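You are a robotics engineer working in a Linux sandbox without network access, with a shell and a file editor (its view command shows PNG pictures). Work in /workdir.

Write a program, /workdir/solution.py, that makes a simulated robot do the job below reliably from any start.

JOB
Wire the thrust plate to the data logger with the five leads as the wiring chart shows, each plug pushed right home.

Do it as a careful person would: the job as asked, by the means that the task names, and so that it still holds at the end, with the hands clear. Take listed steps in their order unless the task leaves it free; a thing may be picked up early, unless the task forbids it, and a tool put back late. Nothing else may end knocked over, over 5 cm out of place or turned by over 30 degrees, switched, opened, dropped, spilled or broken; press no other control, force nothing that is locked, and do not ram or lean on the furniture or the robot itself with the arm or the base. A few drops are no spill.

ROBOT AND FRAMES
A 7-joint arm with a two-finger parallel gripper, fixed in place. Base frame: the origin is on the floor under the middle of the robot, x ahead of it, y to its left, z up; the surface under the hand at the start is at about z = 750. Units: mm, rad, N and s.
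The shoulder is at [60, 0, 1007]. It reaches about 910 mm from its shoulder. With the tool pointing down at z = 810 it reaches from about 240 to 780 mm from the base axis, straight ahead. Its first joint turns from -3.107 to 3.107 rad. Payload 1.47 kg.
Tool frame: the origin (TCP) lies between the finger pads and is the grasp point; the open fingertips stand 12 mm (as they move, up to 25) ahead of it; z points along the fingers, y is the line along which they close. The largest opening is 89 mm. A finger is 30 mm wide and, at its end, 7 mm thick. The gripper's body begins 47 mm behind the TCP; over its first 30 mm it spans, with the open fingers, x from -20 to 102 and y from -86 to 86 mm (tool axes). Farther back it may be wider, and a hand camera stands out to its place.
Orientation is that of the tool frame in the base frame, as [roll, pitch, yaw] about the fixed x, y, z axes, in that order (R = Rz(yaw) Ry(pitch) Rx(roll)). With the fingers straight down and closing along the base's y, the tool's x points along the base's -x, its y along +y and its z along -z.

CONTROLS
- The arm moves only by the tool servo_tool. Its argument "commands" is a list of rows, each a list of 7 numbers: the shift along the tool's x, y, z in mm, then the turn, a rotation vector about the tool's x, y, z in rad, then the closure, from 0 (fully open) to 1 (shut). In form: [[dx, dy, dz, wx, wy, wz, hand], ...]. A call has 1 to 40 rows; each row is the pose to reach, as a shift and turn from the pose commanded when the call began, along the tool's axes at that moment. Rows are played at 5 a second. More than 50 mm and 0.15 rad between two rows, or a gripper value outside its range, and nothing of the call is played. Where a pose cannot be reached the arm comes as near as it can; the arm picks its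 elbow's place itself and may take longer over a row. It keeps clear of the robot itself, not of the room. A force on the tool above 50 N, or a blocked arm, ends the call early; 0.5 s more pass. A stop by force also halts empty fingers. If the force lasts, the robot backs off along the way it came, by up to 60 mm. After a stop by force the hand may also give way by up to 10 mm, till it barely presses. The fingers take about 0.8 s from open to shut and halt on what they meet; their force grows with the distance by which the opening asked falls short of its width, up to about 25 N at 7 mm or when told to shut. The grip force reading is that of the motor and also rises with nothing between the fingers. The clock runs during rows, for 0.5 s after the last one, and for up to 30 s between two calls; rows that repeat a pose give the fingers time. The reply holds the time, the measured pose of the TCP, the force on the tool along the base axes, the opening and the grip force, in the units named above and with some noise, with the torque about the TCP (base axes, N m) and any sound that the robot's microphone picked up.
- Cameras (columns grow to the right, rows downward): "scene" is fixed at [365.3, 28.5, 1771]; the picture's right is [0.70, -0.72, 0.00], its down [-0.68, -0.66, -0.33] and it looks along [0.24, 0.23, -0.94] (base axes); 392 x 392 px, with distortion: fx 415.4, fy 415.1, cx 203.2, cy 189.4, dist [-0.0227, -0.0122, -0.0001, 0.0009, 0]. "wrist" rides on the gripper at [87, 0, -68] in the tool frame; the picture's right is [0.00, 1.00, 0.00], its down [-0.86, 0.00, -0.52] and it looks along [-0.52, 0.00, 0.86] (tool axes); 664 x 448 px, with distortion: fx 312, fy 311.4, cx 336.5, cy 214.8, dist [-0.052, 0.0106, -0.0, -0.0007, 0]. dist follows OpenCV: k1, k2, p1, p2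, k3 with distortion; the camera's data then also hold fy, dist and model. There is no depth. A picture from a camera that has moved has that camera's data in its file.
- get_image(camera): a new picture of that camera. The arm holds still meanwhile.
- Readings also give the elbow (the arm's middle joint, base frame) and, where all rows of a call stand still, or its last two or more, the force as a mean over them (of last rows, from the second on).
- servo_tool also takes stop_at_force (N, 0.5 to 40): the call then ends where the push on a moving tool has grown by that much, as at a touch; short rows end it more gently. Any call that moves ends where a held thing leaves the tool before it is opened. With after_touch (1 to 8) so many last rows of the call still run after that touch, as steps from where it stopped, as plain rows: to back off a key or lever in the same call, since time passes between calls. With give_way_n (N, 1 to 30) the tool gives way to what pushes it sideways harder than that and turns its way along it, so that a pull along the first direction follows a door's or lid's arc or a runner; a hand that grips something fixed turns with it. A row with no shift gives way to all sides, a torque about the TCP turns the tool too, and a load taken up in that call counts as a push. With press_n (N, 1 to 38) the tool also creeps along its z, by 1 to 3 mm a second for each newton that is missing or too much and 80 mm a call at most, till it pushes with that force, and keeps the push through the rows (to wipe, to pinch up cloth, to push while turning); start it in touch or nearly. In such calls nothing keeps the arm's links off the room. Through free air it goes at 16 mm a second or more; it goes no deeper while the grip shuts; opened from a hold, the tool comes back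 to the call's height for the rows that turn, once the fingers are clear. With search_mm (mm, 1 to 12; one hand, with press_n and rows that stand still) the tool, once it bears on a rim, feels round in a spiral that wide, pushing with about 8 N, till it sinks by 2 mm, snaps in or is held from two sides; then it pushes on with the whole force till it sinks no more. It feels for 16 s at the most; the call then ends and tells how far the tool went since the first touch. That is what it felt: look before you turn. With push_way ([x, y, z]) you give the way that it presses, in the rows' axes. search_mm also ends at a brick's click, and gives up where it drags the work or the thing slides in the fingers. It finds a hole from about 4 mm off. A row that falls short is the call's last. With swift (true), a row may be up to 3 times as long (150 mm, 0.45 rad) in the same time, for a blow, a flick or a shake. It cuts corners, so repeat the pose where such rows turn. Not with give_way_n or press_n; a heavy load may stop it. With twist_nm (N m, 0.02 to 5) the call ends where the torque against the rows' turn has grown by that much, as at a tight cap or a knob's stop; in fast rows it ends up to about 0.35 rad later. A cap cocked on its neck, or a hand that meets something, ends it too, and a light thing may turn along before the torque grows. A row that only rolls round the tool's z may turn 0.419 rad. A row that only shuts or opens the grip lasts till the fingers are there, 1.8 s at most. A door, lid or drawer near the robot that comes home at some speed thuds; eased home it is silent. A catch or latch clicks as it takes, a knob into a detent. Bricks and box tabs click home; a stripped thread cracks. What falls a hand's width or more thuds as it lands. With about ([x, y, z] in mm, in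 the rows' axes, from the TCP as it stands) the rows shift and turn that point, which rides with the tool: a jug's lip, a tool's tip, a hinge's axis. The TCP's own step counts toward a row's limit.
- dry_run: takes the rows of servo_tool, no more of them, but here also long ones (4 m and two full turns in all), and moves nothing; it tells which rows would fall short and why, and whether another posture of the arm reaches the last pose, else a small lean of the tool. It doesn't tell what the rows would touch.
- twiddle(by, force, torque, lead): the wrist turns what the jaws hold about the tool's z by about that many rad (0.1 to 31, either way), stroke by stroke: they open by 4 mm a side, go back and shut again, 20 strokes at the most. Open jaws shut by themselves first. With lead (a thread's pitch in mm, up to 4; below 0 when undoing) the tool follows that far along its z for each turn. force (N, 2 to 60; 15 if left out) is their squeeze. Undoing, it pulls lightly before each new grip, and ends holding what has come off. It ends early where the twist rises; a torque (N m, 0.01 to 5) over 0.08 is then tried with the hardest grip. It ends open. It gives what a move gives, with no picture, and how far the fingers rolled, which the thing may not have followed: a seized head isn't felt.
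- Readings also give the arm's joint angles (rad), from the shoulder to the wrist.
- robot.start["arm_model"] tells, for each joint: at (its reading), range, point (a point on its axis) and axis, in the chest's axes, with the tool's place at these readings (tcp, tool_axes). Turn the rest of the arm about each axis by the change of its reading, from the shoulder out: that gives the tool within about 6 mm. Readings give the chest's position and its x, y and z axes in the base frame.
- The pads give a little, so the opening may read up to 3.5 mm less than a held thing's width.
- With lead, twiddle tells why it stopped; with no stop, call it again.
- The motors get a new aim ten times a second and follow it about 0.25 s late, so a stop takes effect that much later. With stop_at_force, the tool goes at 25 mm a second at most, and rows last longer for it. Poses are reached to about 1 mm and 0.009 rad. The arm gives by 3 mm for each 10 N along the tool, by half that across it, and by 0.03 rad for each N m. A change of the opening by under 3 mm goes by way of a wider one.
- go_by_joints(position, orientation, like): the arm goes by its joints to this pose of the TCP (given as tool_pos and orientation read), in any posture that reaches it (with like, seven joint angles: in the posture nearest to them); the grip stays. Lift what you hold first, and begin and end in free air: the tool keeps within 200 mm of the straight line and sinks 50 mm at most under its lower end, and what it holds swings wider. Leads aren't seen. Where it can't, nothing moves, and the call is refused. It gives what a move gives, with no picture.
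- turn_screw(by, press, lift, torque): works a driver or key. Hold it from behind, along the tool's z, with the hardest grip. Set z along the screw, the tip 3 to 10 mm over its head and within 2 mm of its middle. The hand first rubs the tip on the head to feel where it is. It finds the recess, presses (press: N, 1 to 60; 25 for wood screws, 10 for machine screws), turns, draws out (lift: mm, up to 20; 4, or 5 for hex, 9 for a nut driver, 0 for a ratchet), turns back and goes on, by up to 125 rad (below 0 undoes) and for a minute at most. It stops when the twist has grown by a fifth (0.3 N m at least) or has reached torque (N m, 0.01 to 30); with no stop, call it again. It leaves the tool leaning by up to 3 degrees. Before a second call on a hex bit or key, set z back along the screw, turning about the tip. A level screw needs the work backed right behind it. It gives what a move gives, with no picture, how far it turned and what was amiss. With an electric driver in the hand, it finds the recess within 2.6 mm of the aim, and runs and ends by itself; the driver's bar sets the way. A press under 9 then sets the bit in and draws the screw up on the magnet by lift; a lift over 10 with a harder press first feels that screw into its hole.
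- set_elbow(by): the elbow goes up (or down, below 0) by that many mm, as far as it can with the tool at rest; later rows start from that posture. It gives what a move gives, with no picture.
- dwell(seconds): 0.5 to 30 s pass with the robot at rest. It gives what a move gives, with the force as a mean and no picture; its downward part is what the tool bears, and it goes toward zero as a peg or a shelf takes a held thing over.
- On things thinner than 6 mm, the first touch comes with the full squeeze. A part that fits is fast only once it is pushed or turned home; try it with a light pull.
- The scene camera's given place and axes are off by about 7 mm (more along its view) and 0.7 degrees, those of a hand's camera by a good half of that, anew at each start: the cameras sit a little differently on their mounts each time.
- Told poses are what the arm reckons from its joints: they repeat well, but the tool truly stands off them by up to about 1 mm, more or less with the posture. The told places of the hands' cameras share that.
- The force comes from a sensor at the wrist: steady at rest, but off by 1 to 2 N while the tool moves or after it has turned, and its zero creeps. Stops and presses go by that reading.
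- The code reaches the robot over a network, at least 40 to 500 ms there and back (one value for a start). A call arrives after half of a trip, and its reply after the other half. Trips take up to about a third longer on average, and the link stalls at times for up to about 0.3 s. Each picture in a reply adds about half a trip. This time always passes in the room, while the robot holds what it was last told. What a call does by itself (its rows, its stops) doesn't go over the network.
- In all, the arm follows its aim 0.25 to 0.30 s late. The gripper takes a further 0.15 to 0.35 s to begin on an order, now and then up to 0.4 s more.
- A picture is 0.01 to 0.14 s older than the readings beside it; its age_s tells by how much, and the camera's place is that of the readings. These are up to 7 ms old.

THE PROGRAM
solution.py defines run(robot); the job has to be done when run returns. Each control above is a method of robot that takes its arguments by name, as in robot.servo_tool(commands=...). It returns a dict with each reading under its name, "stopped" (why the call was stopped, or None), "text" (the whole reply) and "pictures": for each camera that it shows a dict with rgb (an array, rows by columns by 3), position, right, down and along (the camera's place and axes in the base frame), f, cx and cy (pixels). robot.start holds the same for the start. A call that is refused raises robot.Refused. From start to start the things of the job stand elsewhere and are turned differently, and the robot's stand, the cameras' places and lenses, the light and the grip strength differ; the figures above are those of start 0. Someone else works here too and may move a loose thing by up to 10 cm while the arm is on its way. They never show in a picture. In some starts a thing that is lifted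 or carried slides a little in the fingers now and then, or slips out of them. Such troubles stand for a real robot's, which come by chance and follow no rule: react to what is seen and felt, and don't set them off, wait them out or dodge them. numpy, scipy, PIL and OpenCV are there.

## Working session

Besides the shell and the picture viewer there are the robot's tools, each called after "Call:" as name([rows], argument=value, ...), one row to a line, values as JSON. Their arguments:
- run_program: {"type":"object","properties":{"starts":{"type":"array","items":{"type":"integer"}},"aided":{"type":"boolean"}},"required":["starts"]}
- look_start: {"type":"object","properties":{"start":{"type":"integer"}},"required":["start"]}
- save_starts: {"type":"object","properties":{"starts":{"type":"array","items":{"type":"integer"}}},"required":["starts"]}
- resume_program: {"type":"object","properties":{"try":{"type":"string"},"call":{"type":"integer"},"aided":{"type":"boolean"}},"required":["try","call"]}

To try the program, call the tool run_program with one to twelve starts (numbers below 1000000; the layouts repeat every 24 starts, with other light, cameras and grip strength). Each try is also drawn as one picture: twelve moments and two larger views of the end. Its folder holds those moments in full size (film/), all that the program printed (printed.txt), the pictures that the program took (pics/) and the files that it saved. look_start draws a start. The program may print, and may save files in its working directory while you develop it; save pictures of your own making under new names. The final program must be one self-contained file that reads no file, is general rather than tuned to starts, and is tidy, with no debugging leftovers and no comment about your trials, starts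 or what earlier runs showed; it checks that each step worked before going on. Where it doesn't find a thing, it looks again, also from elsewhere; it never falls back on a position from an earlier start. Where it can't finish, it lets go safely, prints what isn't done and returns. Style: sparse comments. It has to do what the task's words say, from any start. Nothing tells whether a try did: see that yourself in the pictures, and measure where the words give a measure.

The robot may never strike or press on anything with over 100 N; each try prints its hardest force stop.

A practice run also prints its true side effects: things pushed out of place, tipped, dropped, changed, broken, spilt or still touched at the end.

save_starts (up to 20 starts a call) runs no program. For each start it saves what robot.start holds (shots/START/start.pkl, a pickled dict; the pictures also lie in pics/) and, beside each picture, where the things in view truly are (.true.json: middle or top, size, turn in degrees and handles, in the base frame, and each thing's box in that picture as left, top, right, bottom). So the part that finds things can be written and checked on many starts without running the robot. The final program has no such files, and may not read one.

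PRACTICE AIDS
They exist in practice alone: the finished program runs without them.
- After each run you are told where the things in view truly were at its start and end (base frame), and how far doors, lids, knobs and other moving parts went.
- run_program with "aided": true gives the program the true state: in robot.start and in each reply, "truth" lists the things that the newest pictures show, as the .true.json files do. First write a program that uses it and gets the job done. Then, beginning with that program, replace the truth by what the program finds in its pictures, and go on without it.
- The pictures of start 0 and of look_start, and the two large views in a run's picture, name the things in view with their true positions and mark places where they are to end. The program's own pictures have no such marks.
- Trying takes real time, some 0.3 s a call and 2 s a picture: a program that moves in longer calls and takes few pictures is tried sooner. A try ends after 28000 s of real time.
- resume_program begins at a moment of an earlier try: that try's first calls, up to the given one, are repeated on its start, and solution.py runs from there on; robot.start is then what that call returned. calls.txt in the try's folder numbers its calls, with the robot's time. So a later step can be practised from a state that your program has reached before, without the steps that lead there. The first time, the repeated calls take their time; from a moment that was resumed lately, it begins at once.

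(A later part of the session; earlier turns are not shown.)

```bash
cd /workdir && cat src/g_job.py
```

```text
# The job

class Loose:
    """A plug on the table, the view that showed it, its socket and the ways to get at it."""

    def __init__(self, plug, view):
        self.plug, self.view = plug, view
        self.key = self.partner = self.grasp = self.pinch = None
        self.neighbours = []

    @property
    def stuck(self):
        return not self.grasp and not self.pinch


class Job:
    """Sockets and their plugs go by the key (colour, side)."""
    CARRY = TABLE + 58

    def __init__(self, robot):
        self.arm = Arm(robot)
        self.bench = self.mount = self.overview = None
        self.wiring, self.homes, self.spans = {}, {}, Counter()
        self.tried, self.fast, self.gaps, self.loose = set(), set(), {}, []
        self.attempts, self.misses, self.tows = Counter(), Counter(), Counter()

    def survey(self):
        """Find the units, read the chart and fit the camera's mount."""
        arm = self.arm
        for x, y in ((420, 230), (340, 230), (420, 20), (420, 420), (500, 230), (380, -200)):
            arm.jump(Pose([x, y, TABLE + 370], np.pi))
            pictures = [arm.picture()]
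            units = find_units(View(pictures[0]))
            if len(units) == 2:
                break
        else:
            return 'the thrust plate and the data logger were not found'
        bench = Bench(units)
        for depth, side, pitch in ((40, 0, .88), (90, 0, 1.), (20, -90, .88), (20, 90, .88), (0, 0, .65)):
            arm.move(Pose(bench.point(depth, side, TABLE + 360), bench.yaw + np.pi, -pitch))
            wiring = read_chart(View(arm.picture()))
            if wiring:
                break
        else:
            return 'the wiring chart could not be read'
        for further in (0, 25, 50):
            for depth, side, *angles in ((100, 130, np.pi, -.3), (100, -130, np.pi, -.3), (130, -40, np.pi / 2, .3, -.4)):
                arm.move(Pose(bench.point(depth + further, side, TABLE + 170), bench.yaw + angles[0], *angles[1:]))
                pictures.append(arm.picture())
            self.mount, fitted, sound = calibrate(pictures, units)
            if sound:
                break
        self.bench = Bench(fitted)
        for colour, side in product(wiring, fitted):
            unit = fitted[side]
            self.homes[colour, side] = Plug(colour, unit.socket(wiring[colour][side]) - unit.inward * PLUG_LENGTH / 2,
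                                            unit.yaw)
        self.wiring = wiring
        return None

    def look(self):
        return TableView(self.arm.picture(), self.mount, self.bench)

    def rise(self):
        if self.arm.pose.at[2] < TABLE + 110:
            self.arm.move(self.arm.pose.at_level(TABLE + 125), step=25.)

    def overlook(self, depth, side, height):
        pose = Pose([0, 0, 0], self.bench.yaw, .35).carrying(CAMERA, self.bench.point(depth, side, TABLE + height))
        self.rise()
        if not self.arm.move(pose, opening=OPENING) or self.arm.swivelled():
            self.arm.jump(pose)
        return self.look()

    def look_at(self, at, yaw):
        """A view from straight above a place on the table."""
        eye = np.r_[at[:2], TABLE + 220] - self.bench.inward * np.clip(30 - self.bench.depth(at), 0, 30)
        yaw = self.arm.within_turn(at, yaw)
        poses = [Pose(at, yaw, pitch).carrying(CAMERA, eye - back * heading(yaw) + pitch * 20 * UP)
                 for back in (0, 30) for pitch in (.2, .4, .6)]
        self.arm.move(next((pose for pose in poses if self.arm.stretch(pose) < -8), poses[-1]), opening=OPENING)
        return self.look()

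    def in_a_socket(self, item):
        seen = item.view.at_height(item.view.project(item.plug.at + 2 * UP), SOCKET_LEVEL + 2)
        return any(key[0] == item.plug.colour and np.linalg.norm(seen - self.homes[key].at) < 15 + gap
                   for key, gap in self.gaps.items())

    def empty_sockets(self, colour):
        return [(colour, side) for side in (1, -1) if (colour, side) not in self.gaps]

    def take_stock(self):
        """Look until every plug is seen in its socket or on the table."""
        self.gaps, sighted, views = {}, [], []
        for place in ((115, 15, 440), (100, 170, 330), (100, -140, 330), (190, 0, 400), (70, 0, 300)):
            views.append(self.overlook(*place))
            gaps = {key: views[-1].gap(self.homes[key]) for key in self.tried - set(self.gaps)}
            self.gaps.update({key: gap for key, gap in gaps.items() if gap is not None})
            self.loose = []
            for colour in filter(self.empty_sockets, self.wiring):
                sighted += [Loose(plug, views[-1]) for plug in views[-1].plugs(colour)]
                ends = []
                for item in sorted(sighted, key=lambda item: -item.plug.score):
                    if (item.plug.colour == colour and not self.in_a_socket(item)
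                            and all(np.linalg.norm(item.plug.at - end.plug.at) > 22 for end in ends)):
                        ends.append(item)
                self.loose += ends[:len(self.empty_sockets(colour))]
            if len(self.gaps) + sum(item.plug.score > .8 for item in self.loose) == len(self.homes):
                break
        for key in self.fast - set(self.gaps):
            doubtful = [item for item in self.loose if item.plug.colour == key[0] and item.plug.score <= .8]
            if sum(item.plug.colour == key[0] for item in self.loose) - len(doubtful) < len(self.empty_sockets(key[0])):
                self.gaps[key] = 0.
                self.loose = [item for item in self.loose if item not in doubtful]
        self.fast &= set(self.gaps)
        self.overview = views[0]

    def undone(self):
        return [key for key in self.homes if key not in self.fast or self.gaps[key] > 4]

    def assess(self, item):
        """Work out a lying plug's socket and how the plug can be taken or moved."""
        plug = item.plug
        others = [other for other in self.loose if other is not item]
        item.partner = next((other for other in others if other.plug.colour == plug.colour), None)
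        item.neighbours = [other.plug for other in others] + [self.homes[key] for key in self.gaps]
        span = plug.at - (item.partner.plug.at if item.partner else self.bench.middle)
        item.key = self.empty_sockets(plug.colour)[0 if span @ self.bench.left > 0 else -1]
        if item.partner:
            self.spans[plug.colour] = max(self.spans[plug.colour], np.linalg.norm(span))
        if self.misses[item.key] < 2:
            item.grasp = self.plan(item, item.view, plug)
        if not item.grasp and self.misses[item.key] < 4:
            item.pinch = plan_pinch(self.arm, item.view, self.bench, plug, item.neighbours)

    def plan(self, item, view, plug):
        if self.attempts[item.key] < 4 and covered(view, plug, [self.homes[key] for key in self.gaps]):
            return None
        return plan_grasp(self.arm, view, self.bench, plug, self.homes[item.key], item.neighbours)

    def shading(self, item):
        """How much the plug, once in its socket, would hang over the plugs that still lie about."""
        home = self.homes[item.key]
        return sum(np.exp(-((other.plug.at - home.at) @ home.across / 50) ** 2)
                   * np.interp(self.bench.depth(other.plug.at), [70, 190], [8, 0])
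                   for other in self.loose if other is not item)

    def option(self, item):
        """What to do about a lying plug, and how late: those by the units go first, before others hang over them."""
        cost = self.bench.depth(item.plug.at) / 25 + 3 * (abs(self.attempts[item.key] - 1) - 1)
        far_end_in = (item.key[0], -item.key[1]) in self.gaps
        if item.grasp:
            urgent = item.partner and item.partner.stuck and self.bench.depth(item.partner.plug.at) < 110
            return (cost + self.shading(item) * item.grasp.upright + min(item.grasp.cost, 6) / 2 - 2 * far_end_in
                    - 10 * bool(urgent)), self.connect
        if item.pinch:
            return cost + 4, self.drag
        return (cost + 30, self.haul) if far_end_in and self.tows[item.key[0]] < 3 else (cost + 40, self.connect)

    def next_step(self):
        """Do the most fitting thing next; tells whether there was any."""
        for key in self.undone():
            if key in self.gaps and self.attempts[key] < PATIENCE:
                self.attempts[key] += 3
                self.push_again(key)
                return True
        for item in self.loose:
            self.assess(item)
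        options = [(*self.option(item), item) for item in self.loose if self.attempts[item.key] < PATIENCE]
        if not options:
            return False
        _, action, item = min(options, key=lambda option: option[0])
        say('  CHOOSE', item.key, action.__name__, item.plug.at, np.degrees(item.plug.yaw).round(), 'of', [(o[2].key, round(o[0], 1)) for o in sorted(options, key=lambda o: o[0])[:4]])
        moved = action(item)
        self.attempts[item.key] += 1
        self.misses[item.key] = 0 if moved else self.misses[item.key] + 1
        return True

    def connect(self, item):
        """Take a lying plug to its socket, or else to where it can be taken squarely; tells whether it was caught."""
        view = self.look_at(item.plug.at, item.plug.yaw)
        plug = next((plug for plug in view.plugs(item.key[0]) if np.linalg.norm(plug.at - item.plug.at) < 20), None)
        grasp = plug and self.plan(item, view, plug)
        say('NOTE unseen') if not plug else say('  PLUG', plug.at, np.degrees(plug.yaw).round(1), round(plug.score, 2), grasp and (np.degrees(grasp.pose.angles), grasp.opening, grasp.nose, round(grasp.cost, 1)))
        if not grasp or not self.take(grasp):
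            return False
        self.lift(grasp)
        if grasp.upright and item.partner and item.partner.stuck:
            self.tow(grasp, item.partner)
        if not (grasp.upright and self.insert(grasp, item.key)):
            self.put_down(grasp, plug, item.neighbours)
        return True

    def holding(self):
        return PLUG_HEIGHT - 2 < self.arm.width < PLUG_WIDTH + 3

    def descend(self, pose, opening):
        if not self.arm.move(pose.at_level(TABLE + 120), opening=opening):
            return False
        self.arm.move(pose, step=5., stop_at_force=5)
        return self.arm.near(pose, 3.5, .06)

    def take(self, grasp):
        arm = self.arm
        if not self.descend(grasp.pose, grasp.opening):
            return False
        arm.grip(0)
        if not self.holding():
            arm.grip(grasp.opening)
            return False
        grasp.nose = (grasp.pose.at + grasp.pose.axes @ grasp.nose - arm.pose.at) @ arm.pose.axes * [1, 0, 1]
        return True

    def lift(self, grasp):
        pose = self.arm.pose
        level = self.CARRY - (pose.axes @ grasp.nose)[2]
        out = self.bench.inward * np.clip(60 - self.bench.depth(pose.at), 0, 45) * (self.bench.distance(pose.at) < 60)
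        self.arm.move(pose.moved(12 * UP), pose.moved(-out).at_level(level), step=20.)
        self.arm.picture()  # DEV

    def tow(self, grasp, item):
        """Draw a lying plug out of its corner by pulling on the held end of its lead."""
        if not self.holding():
            return
        bench, plug, way = self.bench, item.plug, -item.key[1]
        span = self.spans[plug.colour] + 130 + 40 * self.tows[plug.colour]
        side = bench.side(plug.at) + way * np.sqrt(max(span ** 2 - (195 - bench.depth(plug.at)) ** 2, 0))
        place = bench.point(195, np.clip(side, -360, 400), self.CARRY)
        yaw = np.arctan2(place[1] - plug.at[1], place[0] - plug.at[0])
        pose = grasp.placing(Plug(plug.colour, place, yaw))
        self.tows[plug.colour] += 1
        self.misses[item.key] = 0
        if self.arm.move(pose.moved(-160 * heading(yaw)), step=25.):
            self.arm.move(pose, step=5., stop_at_force=6)

    def insert(self, grasp, key):
        """Carry the held plug to its socket, push it home and let go; tells whether that worked."""
        arm, home = self.arm, self.homes[key]
        aim = (0, 0, 0, -3, 3)[self.attempts[key] % 5] * UP
        ready = grasp.placing(home).moved(aim - home.along * (TIP_LENGTH + 8))
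        above = ready.moved((self.CARRY - SOCKET_LEVEL) * UP - 22 * home.along)
        if not (self.holding() and arm.move(above, step=25.)):
            return False
        arm.picture()  # DEV
        if self.holding() and arm.move(ready, step=15.) and self.holding() and self.push_home(grasp, key):
            self.let_go()
            return True
        arm.move(arm.pose.moved(-15 * home.along), above, step=10.)
        return False

    def push_home(self, grasp, key):
        """Push the held plug into its socket; it is fast if it clicks or else withstands a light pull."""
        arm, home = self.arm, self.homes[key]
        self.tried.add(key)
        reply = arm.push(home.along, 18, search_mm=5)
        say('  PUSH', key, 'off', self.arm.pose.at - grasp.placing(home).at, reply.get('heard'))
        if 'snap' in str(reply.get('heard')):
            self.fast.add(key)
        elif self.holding() and (grasp.placing(home).at - arm.pose.at) @ home.along < 7:
            arm.move(arm.pose.moved(-home.along))
            if arm.play(arm.path([arm.pose.moved(-7 * home.along)], .7), stop_at_force=4)['stopped'] and self.holding():
                arm.push(home.along, 18)
                self.fast.add(key)
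        return key in self.fast

    def let_go(self):
        self.arm.grip(OPENING)
        back = self.arm.pose.moved(-30 * self.arm.pose.axes[:, 2])
        self.arm.move(back, back.at_level(TABLE + 125), step=20.)

    def take_from_socket(self, key):
        home = self.homes[key]
        plug = Plug(home.colour, home.at - home.along * max(self.gaps[key] - 1, 0), home.yaw)
        poses = [straddle(plug, home.yaw, pitch, 0, plug.at[2] - 4).moved(-2 * home.along) for pitch in (.17, .3, .45, .6)]
        grasp = Grasp(next((pose for pose in poses if self.arm.stretch(pose) < -12), poses[-1]), OPENING, plug)
        return grasp if self.take(grasp) else None

    def unplug(self, grasp, key):
        self.fast.discard(key)
        self.arm.move(self.arm.pose.moved(-25 * self.homes[key].along), step=2.5)
        self.lift(grasp)

    def lay_before(self, grasp, key):
        home = self.homes[key]
        place = Plug(home.colour, self.bench.point(75, self.bench.side(home.at), PLUG_LEVEL), home.yaw)
        self.put_down(grasp, place, [item.plug for item in self.loose] + [self.homes[k] for k in self.gaps if k != key])

    def push_again(self, key):
        """Take hold of a plug that may sit short of home and push it."""
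        self.fast.discard(key)
        grasp = self.take_from_socket(key)
        if not grasp:
            self.tried.discard(key)
        elif self.push_home(grasp, key):
            self.let_go()
        else:
            self.unplug(grasp, key)
            self.lay_before(grasp, key)

    def haul(self, item):
        """Free a plug that can't be got at: unplug the lead's other end, tow with it and plug it in again."""
        key = item.key[0], -item.key[1]
        grasp = self.take_from_socket(key)
        if grasp:
            self.unplug(grasp, key)
            self.tow(grasp, item)
            if not self.insert(grasp, key):
                self.lay_before(grasp, key)
        return bool(grasp)

    def put_down(self, grasp, near, neighbours):
        """Lay a held plug on a free place of the table and open."""
        if self.holding():
            pose = grasp.placing(free_place(self.arm, self.overview, self.bench, near, grasp, neighbours))
            pose = Pose(pose.at, self.arm.within_turn(pose.at, pose.angles[0]), *pose.angles[1:])
            self.arm.move(pose.moved((self.CARRY - PLUG_LEVEL) * UP), step=25.)
            self.arm.move(self.arm.pose.at_level(pose.at[2] + .5), step=5., stop_at_force=3)
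        self.arm.grip(grasp.opening)

    def drag(self, item):
        """Draw a plug that can't be taken to another place by its cable; tells whether the cable was caught."""
        arm, pose = self.arm, item.pinch
        along, across = pose.axes[:, 0], pose.axes[:, 1]
        view = self.look_at(pose.at, pose.angles[0])
        stripe = soft_inside(np.abs(grid(10, 7, .5)[1]) - 2, 2.)
        score, at = view.match(view.maps[item.key[0]], stripe, pose.at_level(TABLE + 3).at, along, across, 7, .5)
        say('  PINCH', pose.at, np.degrees(pose.angles), 'stripe', round(score, 2), at)
        pose = pose.moved(across * ((at - pose.at) @ across))
        if score < .5 or not self.descend(pose, PINCH_OPENING):
            return False
        arm.grip(0)
        caught = 1 < arm.width < 9
        say('NOTE cable w%.1f' % arm.width)
        if caught:
            goal = plan_pull(arm, self.overview, self.bench, item.plug, pose, item.neighbours)
            arm.move(arm.pose.moved(8 * UP), goal.moved(8 * UP), goal.moved(4 * UP), step=5., stop_at_force=6)
        arm.grip(PINCH_OPENING)
        return caught

    def finish(self):
        """Let go and move the hand clear."""
        if self.arm.opening == 0:
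            self.arm.move(self.arm.pose.at_level(TABLE + 30), step=5., stop_at_force=4)
            self.arm.grip(OPENING)
        self.rise()


def run(robot):
    job = Job(robot)
    try:
        trouble = job.survey()
        if trouble:
            print(f'Not done: nothing is wired, as {trouble}.')
            return
        job.take_stock()
        while job.undone() and job.next_step():
            job.take_stock()
            say('  STOCK', {k: round(g, 1) for k, g in job.gaps.items()}, [(i.plug.colour, round(i.plug.score, 2)) for i in job.loose])
    except robot.Refused as refusal:
        print('Stopped early:', refusal)
    finally:
        job.finish()
    for colour, side in job.undone():
        print(f'Not done: the {colour} plug is not home in socket {SOCKET_NAMES[side][job.wiring[colour][side]]}.')
```

```bash
cd /workdir && cat src/a_head.py src/e_arm.py src/d_plugs.py
```

```text
"""Wire the thrust plate to the data logger as the wiring chart shows."""
from collections import Counter
from functools import cached_property, lru_cache
from itertools import combinations, product

import cv2
import numpy as np
from scipy import ndimage
from scipy.optimize import least_squares, linear_sum_assignment
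from scipy.spatial.transform import Rotation

UP = np.array([0., 0., 1.])
TABLE = 750.
SOCKET_LEVEL, SOCKET_PITCH = TABLE + 34., 52.
SOCKET_NAMES = {1: ('IN', 'D', 'C', 'B', 'A'), -1: ('OUT', '1', '2', '3', '4')}
PLUG_LENGTH, PLUG_WIDTH, PLUG_HEIGHT = 29., 17., 15.
TIP_LENGTH = 13.
PLUG_LEVEL = TABLE + PLUG_HEIGHT / 2
TINTS = {'red': (1.26, .37, .37), 'yellow': (1.38, 1.2, .36), 'green': (.34, .93, .6), 'blue': (.32, .6, 1.27)}
FINGERS_DOWN = np.diag([1., -1., -1.])
WIDEST, OPENING, PINCH_OPENING, FINGERTIP = 88.9, 27., 18., 24.7
CAMERA = np.array([87., 0., -68.])
PATIENCE = 10


def heading(yaw):
    return np.array([np.cos(yaw), np.sin(yaw), 0.])


def wrap(angle):
    return (angle + np.pi) % (2 * np.pi) - np.pi


def grid(half_u, half_v, step):
    return np.meshgrid(np.arange(-half_u, half_u + step / 2, step), np.arange(-half_v, half_v + step / 2, step))


def patch(centre, along, across, half_u, half_v, step):
    u, v = grid(half_u, half_v, step)
    return centre + u[..., None] * along + v[..., None] * across


def soft_inside(distance, blur):
    return np.clip(.5 - distance / blur, 0, 1).astype(np.float32)


def box_distance(points, half_sizes):
    excess = np.abs(points) - half_sizes
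    return np.linalg.norm(np.maximum(excess, 0), axis=-1) + np.minimum(excess.max(-1), 0)


def peaks(image, size, floor):
    """Column and row of the local maxima above floor, the highest first."""
    rows, cols = np.nonzero((image == ndimage.maximum_filter(image, size)) & (image > floor))
    return np.c_[cols, rows][np.argsort(-image[rows, cols])]


def vertex(line, k):
    if not 0 < k < len(line) - 1:
        return k
    return k + .5 * (line[k - 1] - line[k + 1]) / min(line[k - 1] - 2 * line[k] + line[k + 1], -1e-9)


class View:
    """A picture with its camera; mount corrects the camera's told pose."""

    def __init__(self, picture, mount=np.zeros(6)):
        self.rgb = np.asarray(picture['rgb'])
        u, _, vt = np.linalg.svd(np.array([picture[k] for k in ('right', 'down', 'along')], float).T)
        axes = u @ vt
        self.at = np.array(picture['position'], float) + axes @ mount[:3]
        self.axes = axes @ Rotation.from_rotvec(mount[3:]).as_matrix()
        self.K = np.array([[picture['f'], 0, picture['cx']],
                           [0, picture.get('fy', picture['f']), picture['cy']], [0, 0, 1.]])
        self.dist = np.array(picture.get('dist', np.zeros(5)), float)

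    @cached_property
    def grey(self):
        return self.rgb.astype(np.float32).mean(2)

    def project(self, points):
        q = (np.asarray(points, float) - self.at) @ self.axes
        depth = np.maximum(q[..., 2], 1e-3)
        x, y = np.clip(q[..., 0] / depth, -1.6, 1.6), np.clip(q[..., 1] / depth, -1.6, 1.6)
        k1, k2, p1, p2, k3 = self.dist
        r2 = x * x + y * y
        k = 1 + r2 * (k1 + r2 * (k2 + r2 * k3))
        return np.stack([self.K[0, 0] * (x * k + 2 * p1 * x * y + p2 * (r2 + 2 * x * x)) + self.K[0, 2],
                         self.K[1, 1] * (y * k + p1 * (r2 + 2 * y * y) + 2 * p2 * x * y) + self.K[1, 2]], -1)

    def shows(self, points):
        pixels = self.project(points)
        return ((pixels >= 0) & (pixels <= np.array(self.rgb.shape[1::-1]) - 1)).all(-1)

    def rays(self, pixels):
        pixels = np.asarray(pixels, float)
        flat = cv2.undistortPoints(pixels.reshape(-1, 1, 2), self.K, self.dist).reshape(pixels.shape)
        return np.concatenate([flat, np.ones_like(flat[..., :1])], -1) @ self.axes.T

    def at_height(self, pixels, z):
        rays = self.rays(pixels)
        return self.at + rays * ((z - self.at[2]) / np.minimum(rays[..., 2], -1e-3))[..., None]

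    def sample(self, image, points):
        """The image's values at a 2-D array of points."""
        return cv2.remap(image, self.project(points).astype(np.float32), None, cv2.INTER_LINEAR)

    def match(self, image, pattern, centre, along, across, reach, step):
        """How well a flat pattern shows within reach of centre, and where."""
        half_v, half_u = (np.array(pattern.shape) - 1) * step / 2
        if not self.shows(patch(centre, along * half_u, across * half_v, 1, 1, 2)).all():
            return -1., centre
        values = self.sample(image, patch(centre, along, across, half_u + reach, half_v + reach, step))
        score = cv2.matchTemplate(values, pattern, cv2.TM_CCOEFF_NORMED)
        row, col = np.unravel_index(score.argmax(), score.shape)
        return float(score[row, col]), (centre + along * (vertex(score[row], col) * step - reach)
                                        + across * (vertex(score[:, col], row) * step - reach))


# Arm

class Pose:
    """Where the hand is. At yaw 0 its camera is ahead; pitch swings the fingers ahead, roll to the left."""

    def __init__(self, at, yaw, pitch=0., roll=0.):
        self.at, self.angles = np.array(at, float), np.array([yaw, pitch, roll], float)
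        self.axes = Rotation.from_euler('ZXY', [yaw, roll, -pitch]).as_matrix() @ FINGERS_DOWN

    def moved(self, shift):
        return Pose(self.at + shift, *self.angles)

    def at_level(self, z):
        return Pose([*self.at[:2], z], *self.angles)

    def carrying(self, offset, place):
        """The same orientation, with the tool's point offset at place."""
        return Pose(place - self.axes @ offset, *self.angles)


class Arm:
    def __init__(self, robot):
        self.robot, self.opening = robot, WIDEST
        joints = robot.start['joint angles']
        self.read(robot.start, joints[0] + joints[2] - joints[6])
        self.shoulder = (np.array(robot.start['chest position'], float)
                         + np.array(robot.start['arm_model']['point'][1]) @ np.array(robot.start['chest axes']))

    def read(self, reply, yaw_near):
        axes = Rotation.from_euler('xyz', reply['orientation']).as_matrix()
        yaw, roll, pitch = Rotation.from_matrix(axes @ FINGERS_DOWN).as_euler('ZXY')
        self.pose = Pose(reply['tool_pos'], yaw_near + wrap(yaw - yaw_near), -pitch, roll)
        self.width = reply['gripper_width']
        self.reply = reply

    def row(self, pose):
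        return [*((pose.at - self.pose.at) @ self.pose.axes),
                *Rotation.from_matrix(self.pose.axes.T @ pose.axes).as_rotvec(), 1 - self.opening / WIDEST]

    def path(self, poses, step):
        steps, last = [], self.pose
        for pose in poses:
            shift, swing = pose.at - last.at, pose.angles - last.angles
            count = int(max(np.linalg.norm(shift) / step, np.linalg.norm(swing) / .11)) + 1
            steps += [Pose(last.at + shift * k / count, *(last.angles + swing * k / count)) for k in range(1, count + 1)]
            last = pose
        return steps

    def play(self, steps, **options):
        rows = [[float(v) for v in self.row(pose)] for pose in steps]
        self.read(self.robot.servo_tool(commands=rows, **options), steps[len(steps) // 2].angles[0])
        return self.reply

    def move(self, *poses, step=40., opening=None, **options):
        """Go through the poses in straight lines; tells whether the last one was reached."""
        self.opening = self.opening if opening is None else opening
        steps = self.path(poses, step)
        while steps:
            count = 1
            while count < min(len(steps), 38) and np.linalg.norm(steps[count].angles - self.pose.angles) < 2.4:
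                count += 1
            part, steps = steps[:count], steps[count:]
            if self.play(part + part[-1:], **options)['stopped'] or not self.near(part[-1], 8., .08):
                return False
        return self.near(poses[-1], 3., .04)

    def near(self, pose, distance, angle):
        return (np.linalg.norm(pose.at - self.pose.at) < distance
                and np.linalg.norm(pose.angles - self.pose.angles) < angle)

    def bearing(self, at):
        return np.arctan2(at[1] - self.shoulder[1], at[0] - self.shoulder[0])

    def within_turn(self, at, yaw):
        """The same heading, counted the way round that the wrist can turn."""
        return self.bearing(at) + wrap(yaw - self.bearing(at))

    def stretch(self, pose):
        """By how much the wrist would lie beyond the arm's reach."""
        wrist = pose.at - 247 * pose.axes[:, 2] - self.shoulder
        along = wrist @ pose.axes[:, 2]
        return float(np.hypot(along, np.sqrt(max(wrist @ wrist - along ** 2, 0)) - 76)) - 645

    def swivelled(self):
        return abs(self.reply['joint angles'][0] - self.bearing(self.pose.at)) > .4

    def jump(self, pose):
        """Reach a pose in free air with the elbow up, a posture that leaves all joints room to turn."""
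        bearing = self.bearing(pose.at)
        try:
            self.read(self.robot.go_by_joints(
                position=pose.at.tolist(), orientation=Rotation.from_matrix(pose.axes).as_euler('xyz').tolist(),
                like=[float(v) for v in (bearing, 0, 0, 1.6, 0, 1.5, bearing - pose.angles[0])]), pose.angles[0])
        except self.robot.Refused:
            pass
        return self.near(pose, 3., .04) or self.move(pose)

    def grip(self, opening):
        self.opening = opening
        self.play([self.pose] * 2)
        if opening > self.width + 3:
            self.play([self.pose] * 3)

    def push(self, way, force, **options):
        return self.play([self.pose] * 2, press_n=force, push_way=(way @ self.pose.axes).tolist(), **options)

    def picture(self):
        return self.robot.get_image(camera='wrist')['pictures']['wrist']


# Plugs and cables

@lru_cache
def plug_pattern(step, front):
    """A plug's body and neck from above, from 33 mm behind the body's middle to front."""
    u, v = grid((front + 33) / 2, 15, step)
    u = u + (front - 33) / 2
    body = np.maximum(np.abs(u) - PLUG_LENGTH / 2, np.abs(v) - PLUG_WIDTH / 2)
    tail = np.maximum(u, np.abs(v) - np.interp(u, [-26, -25, -14], [2., 2.8, 4.2]))
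    return soft_inside(np.minimum(body, tail), 2.5)


class Plug:
    """The middle of a plug's body and the way its tip points."""

    def __init__(self, colour, at, yaw, score=1.):
        self.colour, self.at, self.yaw, self.score = colour, np.array(at, float), wrap(yaw), score
        self.along, self.across = heading(yaw), heading(yaw + np.pi / 2)

    def distance(self, points):
        """How far points are from the plug and from the space under it."""
        local = (np.asarray(points) - self.at) @ np.array([self.along, self.across, UP]).T
        local[..., 2] = np.maximum(local[..., 2], 0)
        return np.minimum(box_distance(local, (PLUG_LENGTH / 2, PLUG_WIDTH / 2, PLUG_HEIGHT / 2)),
                          box_distance(local, (26, 5, 4.5)))


class TableView(View):
    """A view of the table in front of the units, with a map of each lead's colour."""

    def __init__(self, picture, mount, bench):
        super().__init__(picture, mount)
        height, width = self.grey.shape
        corners = np.dstack(np.meshgrid(np.arange(.5, width, 2), np.arange(.5, height, 2)))
        ground = self.at_height(corners, TABLE)
        depth, side = bench.depth(ground), np.abs(bench.side(ground))
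        free = (bench.distance(ground) > 0) & (depth > -90) & (depth < 350)
        self.free, top = (cv2.resize(mask.astype(np.uint8), (width, height)) > 0
                          for mask in (free, free & (depth > 10) & (depth < 220) & (side < 340)))
        top &= self.grey > 60
        light = self.rgb / np.median(self.rgb[top if top.any() else self.grey > 0], 0).astype(np.float32)
        tint, level = chroma(light), light.mean(2)
        strength, lit = np.linalg.norm(tint, axis=2), np.clip(light.max(2) * 6 - 1.5, 0, 1)
        self.maps = {}
        for colour, rgb in TINTS.items():
            ideal = chroma(rgb)
            share = tint @ ideal / np.linalg.norm(ideal)
            off = np.sqrt(np.maximum(strength ** 2 - share ** 2, 0))
            self.maps[colour] = np.clip((share - off) / np.linalg.norm(ideal) * (1 + 1.2 * level) - .2, 0, 1) * lit
        self.scale = self.K[0, 0] / (self.at[2] - TABLE)
        self.plain = (self.free & (strength < .045) & (level > .4)).astype(np.float32)
        size = (int(45 * self.scale) | 1,) * 2
        total, weight = (cv2.blur(cv2.blur(image, size), size) + .01 for image in (level * self.plain, self.plain))
        self.maps['white'] = np.clip((light.min(2) * weight / total - 1.02) / .28, 0, 1)

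    def share(self, plug):
        return float(self.sample(self.maps[plug.colour], patch(plug.at, plug.along, plug.across, 11, 6, 1.)).mean())

    def others(self, colour, points):
        """Whether leads of other colours show at a 2-D array of points."""
        return np.any([self.sample(image, points) > (.75 if name == 'white' else .5)
                       for name, image in self.maps.items() if name != colour], 0) & self.on_table(points)

    def on_table(self, points):
        return self.sample(self.free.astype(np.uint8), points) > 0

    def fit(self, colour, image, at, yaws, reach, step, front=21):
        back = (33 - front) / 2
        fits = [self.match(image, plug_pattern(step, front), at - back * heading(yaw), heading(yaw),
                           heading(yaw + np.pi / 2), reach, step) for yaw in yaws]
        scores = [score for score, _ in fits]
        k = int(np.argmax(scores))
        yaw = np.interp(vertex(scores, k), range(len(yaws)), yaws)
        return Plug(colour, fits[k][1] + back * heading(yaws[k]), yaw, scores[k])

    def trace(self, plug, length):
        """Points 5 mm apart along the plug's cable, and how well the cable shows at each."""
        at, yaw = plug.at - 25 * plug.along, plug.yaw + np.pi
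        points, values = [], []
        for _ in range(int(length / 5)):
            at[2] = max(at[2] - .7, TABLE + 2)
            turns = np.linspace(-.6, .6, 25)
            rays = at + np.array([heading(yaw + t) for t in turns])[:, None] * np.arange(2, 13.)[:, None]
            seen = self.sample(self.maps[plug.colour], rays).mean(1)
            k = np.argmax(ndimage.gaussian_filter1d(seen, 1.5) - .25 * turns ** 2)
            yaw += turns[k]
            at = at + 5 * heading(yaw)
            points.append(at.copy())
            values.append(seen[k])
        return np.array(points), np.array(values)

    def plugs(self, colour):
        """What looks like a plug of this colour lying on the table, the likeliest first."""
        image = self.maps[colour] * self.free
        blobs = cv2.GaussianBlur(image, (0, 0), 5 * self.scale) - cv2.GaussianBlur(image, (0, 0), 16 * self.scale)
        found = []
        for pixel in peaks(blobs, int(20 * self.scale) | 1, .22)[:12]:
            at = self.at_height(pixel, PLUG_LEVEL + 2)
            if self.sample(self.plain, patch(at, heading(0), heading(np.pi / 2), 32, 32, 2.)).mean() < .2:
                continue
            rough = self.fit(colour, image, at, np.arange(24) * np.pi / 12, 9, 1.5)
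            if rough.score > .55:
                ways = [self.fit(colour, image, rough.at, yaw + np.linspace(-.24, .24, 9), 3, .75)
                        for yaw in (rough.yaw, rough.yaw + np.pi)]
                plug = max(ways, key=lambda way: way.score + .25 * self.trace(way, 25)[1].mean())
                if plug.score > (.75 if colour == 'white' else .66) and self.share(plug) > .4:
                    plug.at[2] = PLUG_LEVEL
                    found.append(plug)
        found.sort(key=lambda plug: -plug.score)
        return [plug for k, plug in enumerate(found)
                if all(np.linalg.norm(plug.at - other.at) > 16 for other in found[:k])]

    def gap(self, home):
        """How far short of home a plug sits in its socket; None if none shows there."""
        plug = self.fit(home.colour, self.maps[home.colour], home.at - 5 * home.along,
                        home.yaw + np.linspace(-.12, .12, 5), 10.5, .75, 19)
        shift = home.at - plug.at
        if plug.score > .65 and abs(shift @ home.across) < 6 and -4.5 < shift @ home.along < 13:
            return float(shift @ home.along)
        return None
```

```bash
cd /workdir && cat src/b_sockets.py src/c_chart.py; cat dev/build.sh dev/wrap.py dev/show.sh dev/lib.py dev/t14.py
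```

```text
# Sockets

def bezel_pattern(round_hole, step):
    u, v = grid(17, 14, step)
    outer = np.maximum(np.abs(u) - 13, np.abs(v) - 12)
    hole = np.hypot(u, v) - 3.1 if round_hole else np.maximum(np.abs(u) - 6.6, np.abs(v) - 4.8)
    return soft_inside(np.maximum(outer, -hole), 2.5)


def match_socket(view, centre, yaw, round_hole, reach, step):
    return view.match(view.grey, bezel_pattern(round_hole, step), centre, heading(yaw + np.pi / 2), UP, reach, step)


class Unit:
    """A box with five sockets in a row; number 0 is the round one, side tells where the others lie."""

    def __init__(self, origin, yaw, side):
        self.origin, self.yaw, self.side = np.array(origin, float), yaw, side
        self.inward, self.left = heading(yaw), heading(yaw + np.pi / 2)

    def socket(self, number):
        return self.origin + self.left * self.side * SOCKET_PITCH * number

    def distance(self, points):
        """How far points are from the box, and on the thrust plate from its raised top."""
        middle = self.socket(2)
        local = (np.asarray(points) - [*middle[:2], TABLE]) @ np.array([self.inward, self.left, UP]).T
        blocks = [(0, 143, 69)] + [(36, 150, 96)] * (self.side > 0)
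        return np.min([box_distance(local - [front + 100, 0, 0], (100, half, top)) for front, half, top in blocks], 0)


def find_units(view):
    """The units whose socket rows show in the view, by side (+1 thrust plate, -1 data logger)."""
    soft = cv2.GaussianBlur(view.grey, (0, 0), 1.)
    dark = cv2.GaussianBlur(cv2.morphologyEx(soft, cv2.MORPH_BLACKHAT, np.ones((9, 25), np.uint8)), (0, 0), 1.2)
    spots = []
    for pixel in peaks(dark, 7, 18):
        centre = view.at_height(pixel, SOCKET_LEVEL)
        if np.linalg.norm(centre - view.at) < 700:
            score, place = max((match_socket(view, centre, 0., shape, 3, 1.) for shape in (0, 1)), key=lambda m: m[0])
            place = view.at_height(view.project(place), SOCKET_LEVEL)
            if score > .55 and all(np.linalg.norm(place - s) > 10 for s in spots):
                spots.append(place)
    best = {}
    for a in spots:
        for b in spots:
            gap = b - a
            steps = round(gap[1] / SOCKET_PITCH)
            if not 1 <= steps <= 4 or abs(np.linalg.norm(gap) / steps - SOCKET_PITCH) > 3:
                continue
            yaw = np.arctan2(gap[1], gap[0]) - np.pi / 2
            scores = {(k, shape): match_socket(view, a + gap * k / steps, yaw, shape, 3, 1.)[0]
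                      for k in range(steps - 4, 5) for shape in (0, 1)}
            for first in range(steps - 4, 1):
                for side, end in ((1, first), (-1, first + 4)):
                    row = [scores[k, int(k == end)] for k in range(first, first + 5)]
                    other = [scores[k, int(k != end)] for k in range(first, first + 5)]
                    if (np.greater(row, other).all() and min(row) > .55
                            and np.mean(row) > best.get(side, (.7,))[0]):
                        best[side] = np.mean(row), Unit(a + gap * end / steps, yaw, side)
    return {side: unit for side, (_, unit) in best.items()}


def sight_sockets(view, units, reach):
    seen = []
    for side, unit in units.items():
        for number in range(5):
            centre = unit.socket(number)
            ray = centre - view.at
            if ray @ unit.inward > .33 * np.linalg.norm(ray):
                score, place = match_socket(view, centre, unit.yaw, number == 0, reach, .5)
                if score > .78:
                    seen.append((side, number, view.project(place)))
    return seen


def calibrate(pictures, units):
    """Fit the camera's mount and the units' poses to the sockets in several pictures."""
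    sides = sorted(units)

    def unpack(x):
        return x[:6], {s: Unit([*x[7 + 3 * k:9 + 3 * k], x[6]], x[9 + 3 * k], s) for k, s in enumerate(sides)}

    def misses(x, sightings):
        mount, units = unpack(x)
        out = [mount[:3] / 12, mount[3:] / .02, [(x[6] - SOCKET_LEVEL) * .7]]
        for picture, seen in zip(pictures, sightings):
            if seen:
                pixels = View(picture, mount).project([units[s].socket(n) for s, n, _ in seen])
                out.append((pixels - [p for _, _, p in seen]).ravel())
        return np.concatenate(out)

    x = np.r_[np.zeros(6), SOCKET_LEVEL, np.ravel([[*units[s].origin[:2], units[s].yaw] for s in sides])]
    for reach in (16, 8, 3):
        sightings = [sight_sockets(View(p, x[:6]), units, reach) for p in pictures]
        fit = least_squares(misses, x, loss='soft_l1', x_scale='jac', args=(sightings,))
        x = fit.x
        mount, units = unpack(x)
    sound = sum(len(seen) >= 3 for seen in sightings) >= 4 and np.sqrt(np.mean(fit.fun[7:] ** 2)) < .6
    return mount, units, sound


class Bench:
    """The two units; depth counts from their faces towards the robot, side to the left of the gap between them."""

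    def __init__(self, units):
        self.units = units
        self.middle = (units[1].origin + units[-1].origin) / 2
        self.yaw = (units[1].yaw + units[-1].yaw) / 2
        self.inward, self.left = heading(self.yaw), heading(self.yaw + np.pi / 2)

    def depth(self, points):
        return (self.middle - points) @ self.inward

    def side(self, points):
        return (points - self.middle) @ self.left

    def point(self, depth, side, z):
        return np.r_[(self.middle - depth * self.inward + side * self.left)[:2], z]

    def distance(self, points):
        return np.minimum(*(unit.distance(points) for unit in self.units.values()))


# Wiring chart

def chroma(rgb):
    rgb = np.asarray(rgb, np.float32)
    return (rgb - rgb.mean(-1, keepdims=True)) / (rgb.sum(-1, keepdims=True) + .25)


def lettering(ink):
    """The shape of some lettering, apart from its size, as a unit vector."""
    rows, cols = np.nonzero(ink > .5)
    if not len(rows):
        return np.zeros(24 * 24)
    shape = cv2.resize(ink[rows.min():rows.max() + 1, cols.min():cols.max() + 1], (24, 24), interpolation=cv2.INTER_AREA)
    shape = cv2.GaussianBlur(shape, (0, 0), 1.3).ravel()
    return (shape - shape.mean()) / (np.linalg.norm(shape - shape.mean()) + 1e-6)


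def likeness(shape, text):
    inks = [cv2.putText(np.zeros((100, 260), np.uint8), text, (15, 80), font, 2.6, 1, weight)
            for font, weight in ((cv2.FONT_HERSHEY_SIMPLEX, 11), (cv2.FONT_HERSHEY_COMPLEX, 8))]
    return max(shape @ lettering(ink.astype(np.float32)) for ink in inks)


def find_tiles(rgb):
    """The middles of dark tiles on a light ground."""
    paper = cv2.morphologyEx(cv2.GaussianBlur(rgb.min(2), (0, 0), 1), cv2.MORPH_CLOSE, np.ones((35, 35), np.uint8))
    dark = 2 * rgb.max(2) - rgb.min(2) < .72 * paper
    grey = np.ptp(rgb, axis=2) < .3 * paper
    solid = ndimage.binary_opening(ndimage.binary_fill_holes(dark) & grey, np.ones((3, 3))).astype(np.uint8)
    middles = []
    for outline in cv2.findContours(solid, cv2.RETR_EXTERNAL, cv2.CHAIN_APPROX_SIMPLE)[0]:
        middle, size, _ = cv2.minAreaRect(outline)
        area = cv2.contourArea(cv2.convexHull(outline))
        if 220 < area < 2500 and area > .8 * np.prod(size) and max(size) < 2.6 * min(size):
            middles.append(middle)
    return np.array(middles)


def tile_columns(tiles):
    """The upright rows of five evenly spaced tiles, from left to right."""
    columns = []
    for top, bottom in product(tiles, repeat=2):
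        if bottom[1] - top[1] > max(50, 2 * abs(bottom[0] - top[0])):
            misses = np.linalg.norm(np.linspace(top, bottom, 5)[:, None] - tiles, axis=2)
            if misses.min(1).max() < .06 * np.linalg.norm(bottom - top):
                columns.append(tiles[misses.argmin(1)])
    return sorted(columns, key=lambda column: column[2, 0])


def read_rows(rgb, tiles):
    places = np.array([(60. + 600 * column, 50. + 90 * row) for column in (0, 1) for row in range(5)])
    warp = cv2.findHomography(tiles, places)[0]
    if warp is None or np.abs(cv2.perspectiveTransform(tiles[None], warp)[0] - places).max() > 12:
        return None
    chart = cv2.warpPerspective(rgb, warp, (720, 460), flags=cv2.INTER_CUBIC)
    colours = [*TINTS, 'white']
    ideals = chroma([*TINTS.values(), (1, 1, 1)])
    wiring = {colour: {} for colour in colours}
    for x, bar in ((60, 160), (660, 560)):
        inks, tints = [], []
        for y in range(50, 450, 90):
            tile = chart[y - 30:y + 31, x - 54:x + 55].mean(2)
            low, high = np.percentile(tile, [10, 97])
            inks.append(lettering(np.clip((tile - low) / (high - low + 1), 0, 1).astype(np.float32)))
            paper = chart[[y - 28, y + 28], bar - 20:bar + 21].mean((0, 1))
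            tints.append(chroma(chart[y - 5:y + 6, bar - 20:bar + 21].mean((0, 1)) / paper))
        fits = {side: np.array([[likeness(ink, name) for name in names] for ink in inks])
                for side, names in SOCKET_NAMES.items()}
        side = max(fits, key=lambda side: fits[side].max(1).sum())
        numbers = fits[side].argmax(1)
        leads = np.linalg.norm(np.array(tints)[:, None] - ideals, axis=2).argmin(1)
        if len(set(numbers)) < 5 or len(set(leads)) < 5 or fits[side].max(1).min() < .55:
            return None
        for lead, number in zip(leads, numbers):
            wiring[colours[lead]][side] = int(number)
    return wiring if all(len(ends) == 2 for ends in wiring.values()) else None


def read_chart(view):
    """For each lead's colour its socket's number in either unit, or None; the view is upside down."""
    rgb = view.rgb[::-1, ::-1].astype(np.float32)
    readings = (read_rows(rgb, np.concatenate(pair)) for pair in combinations(tile_columns(find_tiles(rgb)), 2))
    return next(filter(None, readings), None)
#!/bin/sh
# build.sh dev | final
cd /workdir
if [ "$1" = final ]; then cat src/*.py | grep -v "^ *say(" | grep -v "  # DEV$" > solution.py; else cat src/*.py dev/wrap.py > solution.py; fi
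cd /tmp && python3 -c "import sys; sys.dont_write_bytecode=True; sys.path.insert(0,'/workdir'); import solution" && wc -l /workdir/solution.py; date


# ---- development wrapper
import pickle, time, traceback
np.set_printoptions(precision=1, suppress=True, linewidth=200)
LOG = open('log.txt', 'w')
def say(*a):
    print(*a, file=LOG, flush=True)
KNOWN = {'stopped', 'text', 'time', 'tool_pos', 'orientation', 'contact_force', 'torque', 'gripper_width', 'gripper_force', 'joint angles', 'elbow', "joints allow a turn about the tool's z of", 'chest position', 'chest axes', 'truth', 'pictures', 'mean force', 'taken'}
class Spy:
    def __init__(s, robot):
        s._r = robot; s.start = robot.start; s.Refused = robot.Refused; s.log = []; s.n = 0; s.last = robot.start; s.truth = robot.start.get('truth')
    def __getattr__(s, name):
        f = getattr(s._r, name)
        def call(**kw):
            import sys
            who = '>'.join([fr.name for fr in traceback.extract_stack()[:-1] if fr.filename == traceback.extract_stack()[-1].filename and fr.name not in ('play', 'call', 'run', '_run', '<listcomp>', 'next_step', 'look', 'picture')][-2:])
            s.n += 1
            try:
                r = f(**kw)
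            except s.Refused as e:
                say(s.n, who, name, 'REFUSED', e); raise
            if name == 'get_image':
                r['pose'] = {k: v for k, v in s.last.items() if k != 'pictures'}; r['tag'] = '%d %s' % (s.n, who.split('>')[-1]); s.log.append(r); s.truth = r.get('truth')
                say(s.n, who, 'PIC', len(s.log) - 1)
            elif name == 'dry_run':
                say(s.n, who, 'DRY', r['text'])
            else:
                s.last = r
                y, ro, p = Rotation.from_matrix(Rotation.from_euler('xyz', r['orientation']).as_matrix() @ FINGERS_DOWN).as_euler('ZXY', degrees=True)
                say(s.n, who, 't', r['time'], np.array(r['tool_pos']), np.array([y, -p, ro]), 'F', np.array(r['contact_force']), 'w', r['gripper_width'], 'q', np.round(r['joint angles'], 1), r['stopped'] or '', {k: v for k, v in r.items() if k not in KNOWN} or '')
            return r
        return call
_run = run
def run(robot):
    spy = Spy(robot)
    try:
        _run(spy)
    except Exception:
        say(traceback.format_exc()); print(traceback.format_exc()[-600:])
    finally:
        say('CPU', time.process_time())
        pickle.dump(spy.log, open('log.pkl', 'wb'))
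#!/bin/sh
# show.sh run from to
awk -v a=$2 -v b=$3 '/^[0-9]/{n=$1} n>=a && n<=b' /workdir/runs/$1/log.txt | sed -E 's/ q \[[^]]*\]//; s/np.float64//g; s/array//g; s/  +/ /g; s/; the commanded pose is now the measured one//; s/ of \[.*//' | grep -v "overlook>move\|look_at>move" | cut -c1-${4:-260}
import pickle,glob,os,sys,numpy as np,cv2
G={'say':lambda *a:None}
exec(compile(''.join(open(f).read() for f in sorted(glob.glob('/workdir/src/*.py'))),'src','exec'),G)
globals().update({k:v for k,v in G.items() if not k.startswith('__')})
np.set_printoptions(precision=1,suppress=True,linewidth=200)
def load(run): return pickle.load(open(f'/workdir/runs/{run}/log.pkl','rb'))
def runname(s): return ('004' if s<12 else '010')+f'_start{s}'
def pic(l): return l['pictures']['wrist']
def true_plugs(log):
    T={}
    for l in log:
        for t in l['truth']:
            if t['name'].endswith('plug'): T[t['name'].split()[0],round(t['centre'][1]/20)]=t
    out=[]
    for (c,_),t in T.items():
        if not any(c==o[0] and np.linalg.norm(o[1]-t['centre'])<5 for o in out): out.append((c,np.array(t['centre']),wrap(np.radians(t['yaw'])-np.pi/2)))
    return out
def calib(s):
    return pickle.load(open('/workdir/dev/calib.pkl','rb'))[s]
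def mkunits(u): return {s:Unit(*v) for s,v in u.items()}
def setup(run):
    """log, mount, bench, homes of a job run"""
    log=load(run); f=f'/workdir/runs/{run}/cal.pkl'
    if not os.path.exists(f):
        P=[pic(l) for l in log if 'survey' in l['tag']]; P=[P[0]]+P[-3:]
        m,U,ok=calibrate(P,find_units(View(P[0]))); pickle.dump((m,{k:(u.origin,u.yaw,u.side) for k,u in U.items()}),open(f,'wb'))
    m,U=pickle.load(open(f,'rb')); U=mkunits(U); W={'red': {1: 4, -1: 2}, 'yellow': {1: 3, -1: 1}, 'blue': {1: 2, -1: 4}, 'green': {1: 1, -1: 3}, 'white': {1: 0, -1: 0}}
    return log,m,Bench(U),{(c,s):Plug(c,U[s].socket(W[c][s])-U[s].inward*14.5,U[s].yaw) for c in W for s in U}
from lib import *
from itertools import product
class FakeArm(Arm):
    def __init__(s): s.shoulder=np.array([60,0,1007.])
arm=FakeArm()
for run,idx,c in (('012_start148',6,'red'),('012_start160',None,'red')):
    log,m,B,H=setup(run)
    for i,l in enumerate(log):
        if 'look_at' not in l['tag']: continue
        v=TableView(pic(l),m,B); P=[p for p in v.plugs(c) if p.at[1]>600]
        if P: break
    p=P[0]; print(run,i,p.at,np.degrees(p.yaw),B.depth(p.at),B.side(p.at))
    away=np.sign(p.across@B.inward)
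    for lean,pitch in product((0,.18,.31),(.04,.3,.45,.6)):
        h,cable=lowest_height(v,p,straddle(p,p.yaw,pitch,lean*away,TABLE),23); pose=straddle(p,p.yaw,pitch,lean*away,h)
        print(lean,pitch,'h %.1f area %d stretch %d fixed %.1f'%(h-750,pad_area(pitch,765-h-np.sin(lean)*8.5),arm.stretch(pose),clearance(pose,23,[B])))
```

```bash
cd /workdir && dev/show.sh 014_start210 70 130 200
```

```text
71 connect>look_at PIC 20
 PLUG [504.9 13.8 757.5] -88.8 0.98 (([-88.8, 2.3, 0. ]), 27.0, ([21.2, 0. , 20.4]), (2.3))
72 descend>move t 152.0 [504.9 21.6 870.4] [-88.8 2.5 -0.1] F [ 0. -0.1 -0.1] w 26.7 
73 descend>move t 156.6 [504.5 21.3 777.1] [-88.9 1.9 0. ] F [0.1 0. 0.3] w 26.7 
74 take>grip t 158.2 [504.5 21.3 777.1] [-88.9 1.8 0. ] F [-0.1 -0.1 0.3] w 16.8 
75 lift>move t 159.6 [504.3 21.7 827.3] [-88.9 1.9 0. ] F [ 0. 0.2 -0.1] w 16.8 
76 connect>lift PIC 21
77 insert>move t 163.6 [514.5 180.5 826.2] [-0.3 2.3 -0.3] F [0.1 0.1 0.3] w 17.1 
78 connect>insert PIC 22
79 insert>move t 165.1 [535.9 179.8 803.6] [0.1 2.3 0.3] F [0. 0. 0.6] w 17.1 
80 push_home>push t 173.7 [558.6 178.9 803.8] [0.2 0.5 0.7] F [-0.9 -0.1 0.7] w 17.1 stopped in row 2: it sank and bears again, or is held from two sides {'the tool went since the first touch': [6.8, 
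 PUSH ('red', -1) off [ 1.5 -1. 0.6] snap
81 let_go>grip t 175.2 [558.6 178.9 803.8] [0.3 0.5 0.7] F [0.2 0.2 0.8] w 26.7 
82 let_go>move t 177.0 [558.8 178.4 874.7] [0.2 0.5 0.7] F [ 0.2 -0.1 0.7] w 26.7 
84 take_stock>overlook PIC 23
 STOCK {('red', -1): -3.8, ('white', -1): -1.8, ('white', 1): -2.5} [('red', 0.94), ('yellow', 0.89), ('yellow', 0.87), ('green', 0.98), ('green', 0.94), ('blue', 0.94), ('blue', 0.87)]
 CHOOSE ('red', 1) connect [501.2 601.7 757.5] 106.0
86 connect>look_at PIC 24
 PLUG [498.5 602.8 757.5] 107.5 0.98 (([107.5, 9.7, -4.6]), 27.0, ([19.2, 0. , 26.6]), (4.6))
87 descend>move t 188.0 [499.3 593.3 870.2] [107.4 9.8 -4.3] F [0.4 0.2 0.6] w 26.7 
88 descend>move t 192.4 [499.6 593.6 780.7] [107.4 9.8 -4.4] F [-0.1 -0.3 0.1] w 26.7 
89 take>grip t 194.1 [499.6 593.6 780.6] [107.4 9.8 -4.4] F [-0.4 -0.1 0.1] w 17.7 
90 lift>move t 195.5 [499.5 593.9 831.3] [107.4 9.8 -4.4] F [-0.2 0. 0.1] w 17.7 
91 connect>lift PIC 25
92 put_down>move t 196.9 [490.6 588.2 830.7] [107.5 9.8 -4.8] F [-0.4 -0.1 -0.2] w 17.7 
93 put_down>move t 199.7 [490.4 587.9 781.1] [107.5 9.8 -4.8] F [-0.1 0.4 -0.1] w 17.7 
94 put_down>grip t 201.2 [490.4 587.9 781.2] [107.5 9.8 -4.8] F [-0.1 0.2 0. ] w 27.3 
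95 rise>move t 202.8 [490.3 587.9 875.7] [107.5 9.8 -4.8] F [-0.1 -0.2 0.2] w 27.3 
97 take_stock>overlook PIC 26
 STOCK {('red', -1): -3.8, ('white', -1): -2.2, ('white', 1): -2.6} [('red', 0.93), ('yellow', 0.89), ('yellow', 0.87), ('green', 0.97), ('green', 0.93), ('blue', 0.94), ('blue', 0.86)]
 CHOOSE ('red', 1) connect [492.4 597.9 757.5] 113.0
99 connect>look_at PIC 27
 PLUG [489.8 599.2 757.5] 113.9 0.98 (([113.9, 9.7, -4.6]), 27.0, ([19.2, 0. , 26.6]), (4.5))
100 descend>move t 217.1 [491.2 591. 870.3] [114. 9.5 -4.3] F [0.2 0.2 0.1] w 27.3 
101 descend>move t 221.6 [491.7 590.7 780.3] [114. 9.5 -4.7] F [-0.1 0. -0.1] w 27.3 
102 take>grip t 223.2 [491.7 590.7 780.2] [114. 10.1 -4.7] F [ 0. 0.1 -0.1] w 17.7 
103 lift>move t 224.6 [491.9 590.5 830.9] [114. 10.1 -4.7] F [ 0.1 0. -0.3] w 17.7 
104 connect>lift PIC 28
105 put_down>move t 226.1 [492. 590.6 830.8] [114. 9.5 -4.7] F [-0.3 0.2 -0.4] w 17.7 
106 put_down>move t 229.0 [491.7 590.6 780.5] [113.5 9.5 -4.7] F [0. 0. 0.] w 17.7 
107 put_down>grip t 230.6 [491.7 590.6 780.6] [113.5 9.5 -4.7] F [ 0. -0.1 0.1] w 27.3 
108 rise>move t 232.2 [491.3 590.8 875.3] [113.5 9.5 -4.8] F [0.1 0.2 0. ] w 27.3 
110 take_stock>overlook PIC 29
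 STOCK {('red', -1): -4.0, ('white', -1): -2.8, ('white', 1): -2.9} [('red', 0.93), ('yellow', 0.89), ('yellow', 0.87), ('green', 0.97), ('green', 0.94), ('blue', 0.95), ('blue', 0.87)]
 CHOOSE ('red', 1) connect [492.4 597.7 757.5] 114.0
112 connect>look_at PIC 30
 PLUG [490.4 599.7 757.5] 114.9 0.98 (([114.9, 9.7, -4.6]), 27.0, ([19.2, 0. , 26.6]), (4.5))
113 descend>move t 245.8 [492. 590.6 870.1] [114.9 10.2 -4.7] F [ 0.1 0.1 -0.1] w 27.3 
114 descend>move t 250.2 [493.3 590.4 780.8] [115. 9.3 -4.6] F [0. 0. 0.] w 27.3 
115 take>grip t 251.9 [493.2 590.6 780.9] [115. 9.3 -4.6] F [0. 0.3 0.2] w 17.1 
116 lift>move t 253.3 [493.2 590.6 831.4] [115. 9.3 -4.6] F [-0.2 0. -0.3] w 17.1 
117 connect>lift PIC 31
118 put_down>move t 254.8 [492.6 590. 831.4] [115. 9.8 -4.7] F [0. 0.1 0. ] w 17.1 
119 put_down>move t 257.8 [492.9 590.2 781.3] [115.1 9.8 -4.7] F [ 0. -0.1 -0.2] w 17.1 
120 put_down>grip t 259.2 [492.9 590.2 781.3] [115.1 9.8 -4.7] F [ 0. 0.1 -0.1] w 27.3 
121 rise>move t 260.9 [493.2 590.1 875.4] [115. 9.8 -4.7] F [ 0.2 0. -0.2] w 27.3 
123 overlook>jump t 266.8 [ 405.6 355.6 1096.2] [-0.1 20. 0.2] F [-0.3 -0.1 -0.2] w 27.3 
124 take_stock>overlook PIC 32
 STOCK {('red', -1): -3.8, ('white', -1): -1.6, ('white', 1): -2.0} [('red', 0.93), ('yellow', 0.88), ('yellow', 0.87), ('green', 0.97), ('green', 0.93), ('blue', 0.94), ('blue', 0.86)]
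 CHOOSE ('green', 1) connect [475.2 522.4 757.5] 88.0
126 connect>look_at PIC 33
 PLUG [472.1 523.8 757.5] 88.4 0.99 (([88.4, 2.3, -0. ]), 27.0, ([21.2, 0. , 20.4]), (1.8))
127 descend>move t 275.4 [472.6 516.6 869.9] [88.4 2.2 0.2] F [ 0. 0. -0.2] w 27.3 
128 descend>move t 280.1 [471.9 516. 777.8] [88.4 2.4 -0.2] F [ 0. 0. -0.1] w 27.3 
129 take>grip t 281.7 [471.9 516. 777.8] [88.4 2.4 -0.2] F [ 0. -0.1 -0.2] w 17.1 
130 lift>move t 283.1 [472.2 515.9 828.3] [88.4 2.4 -0.2] F [ 0.2 0.1 -0.2] w 17.1 
```

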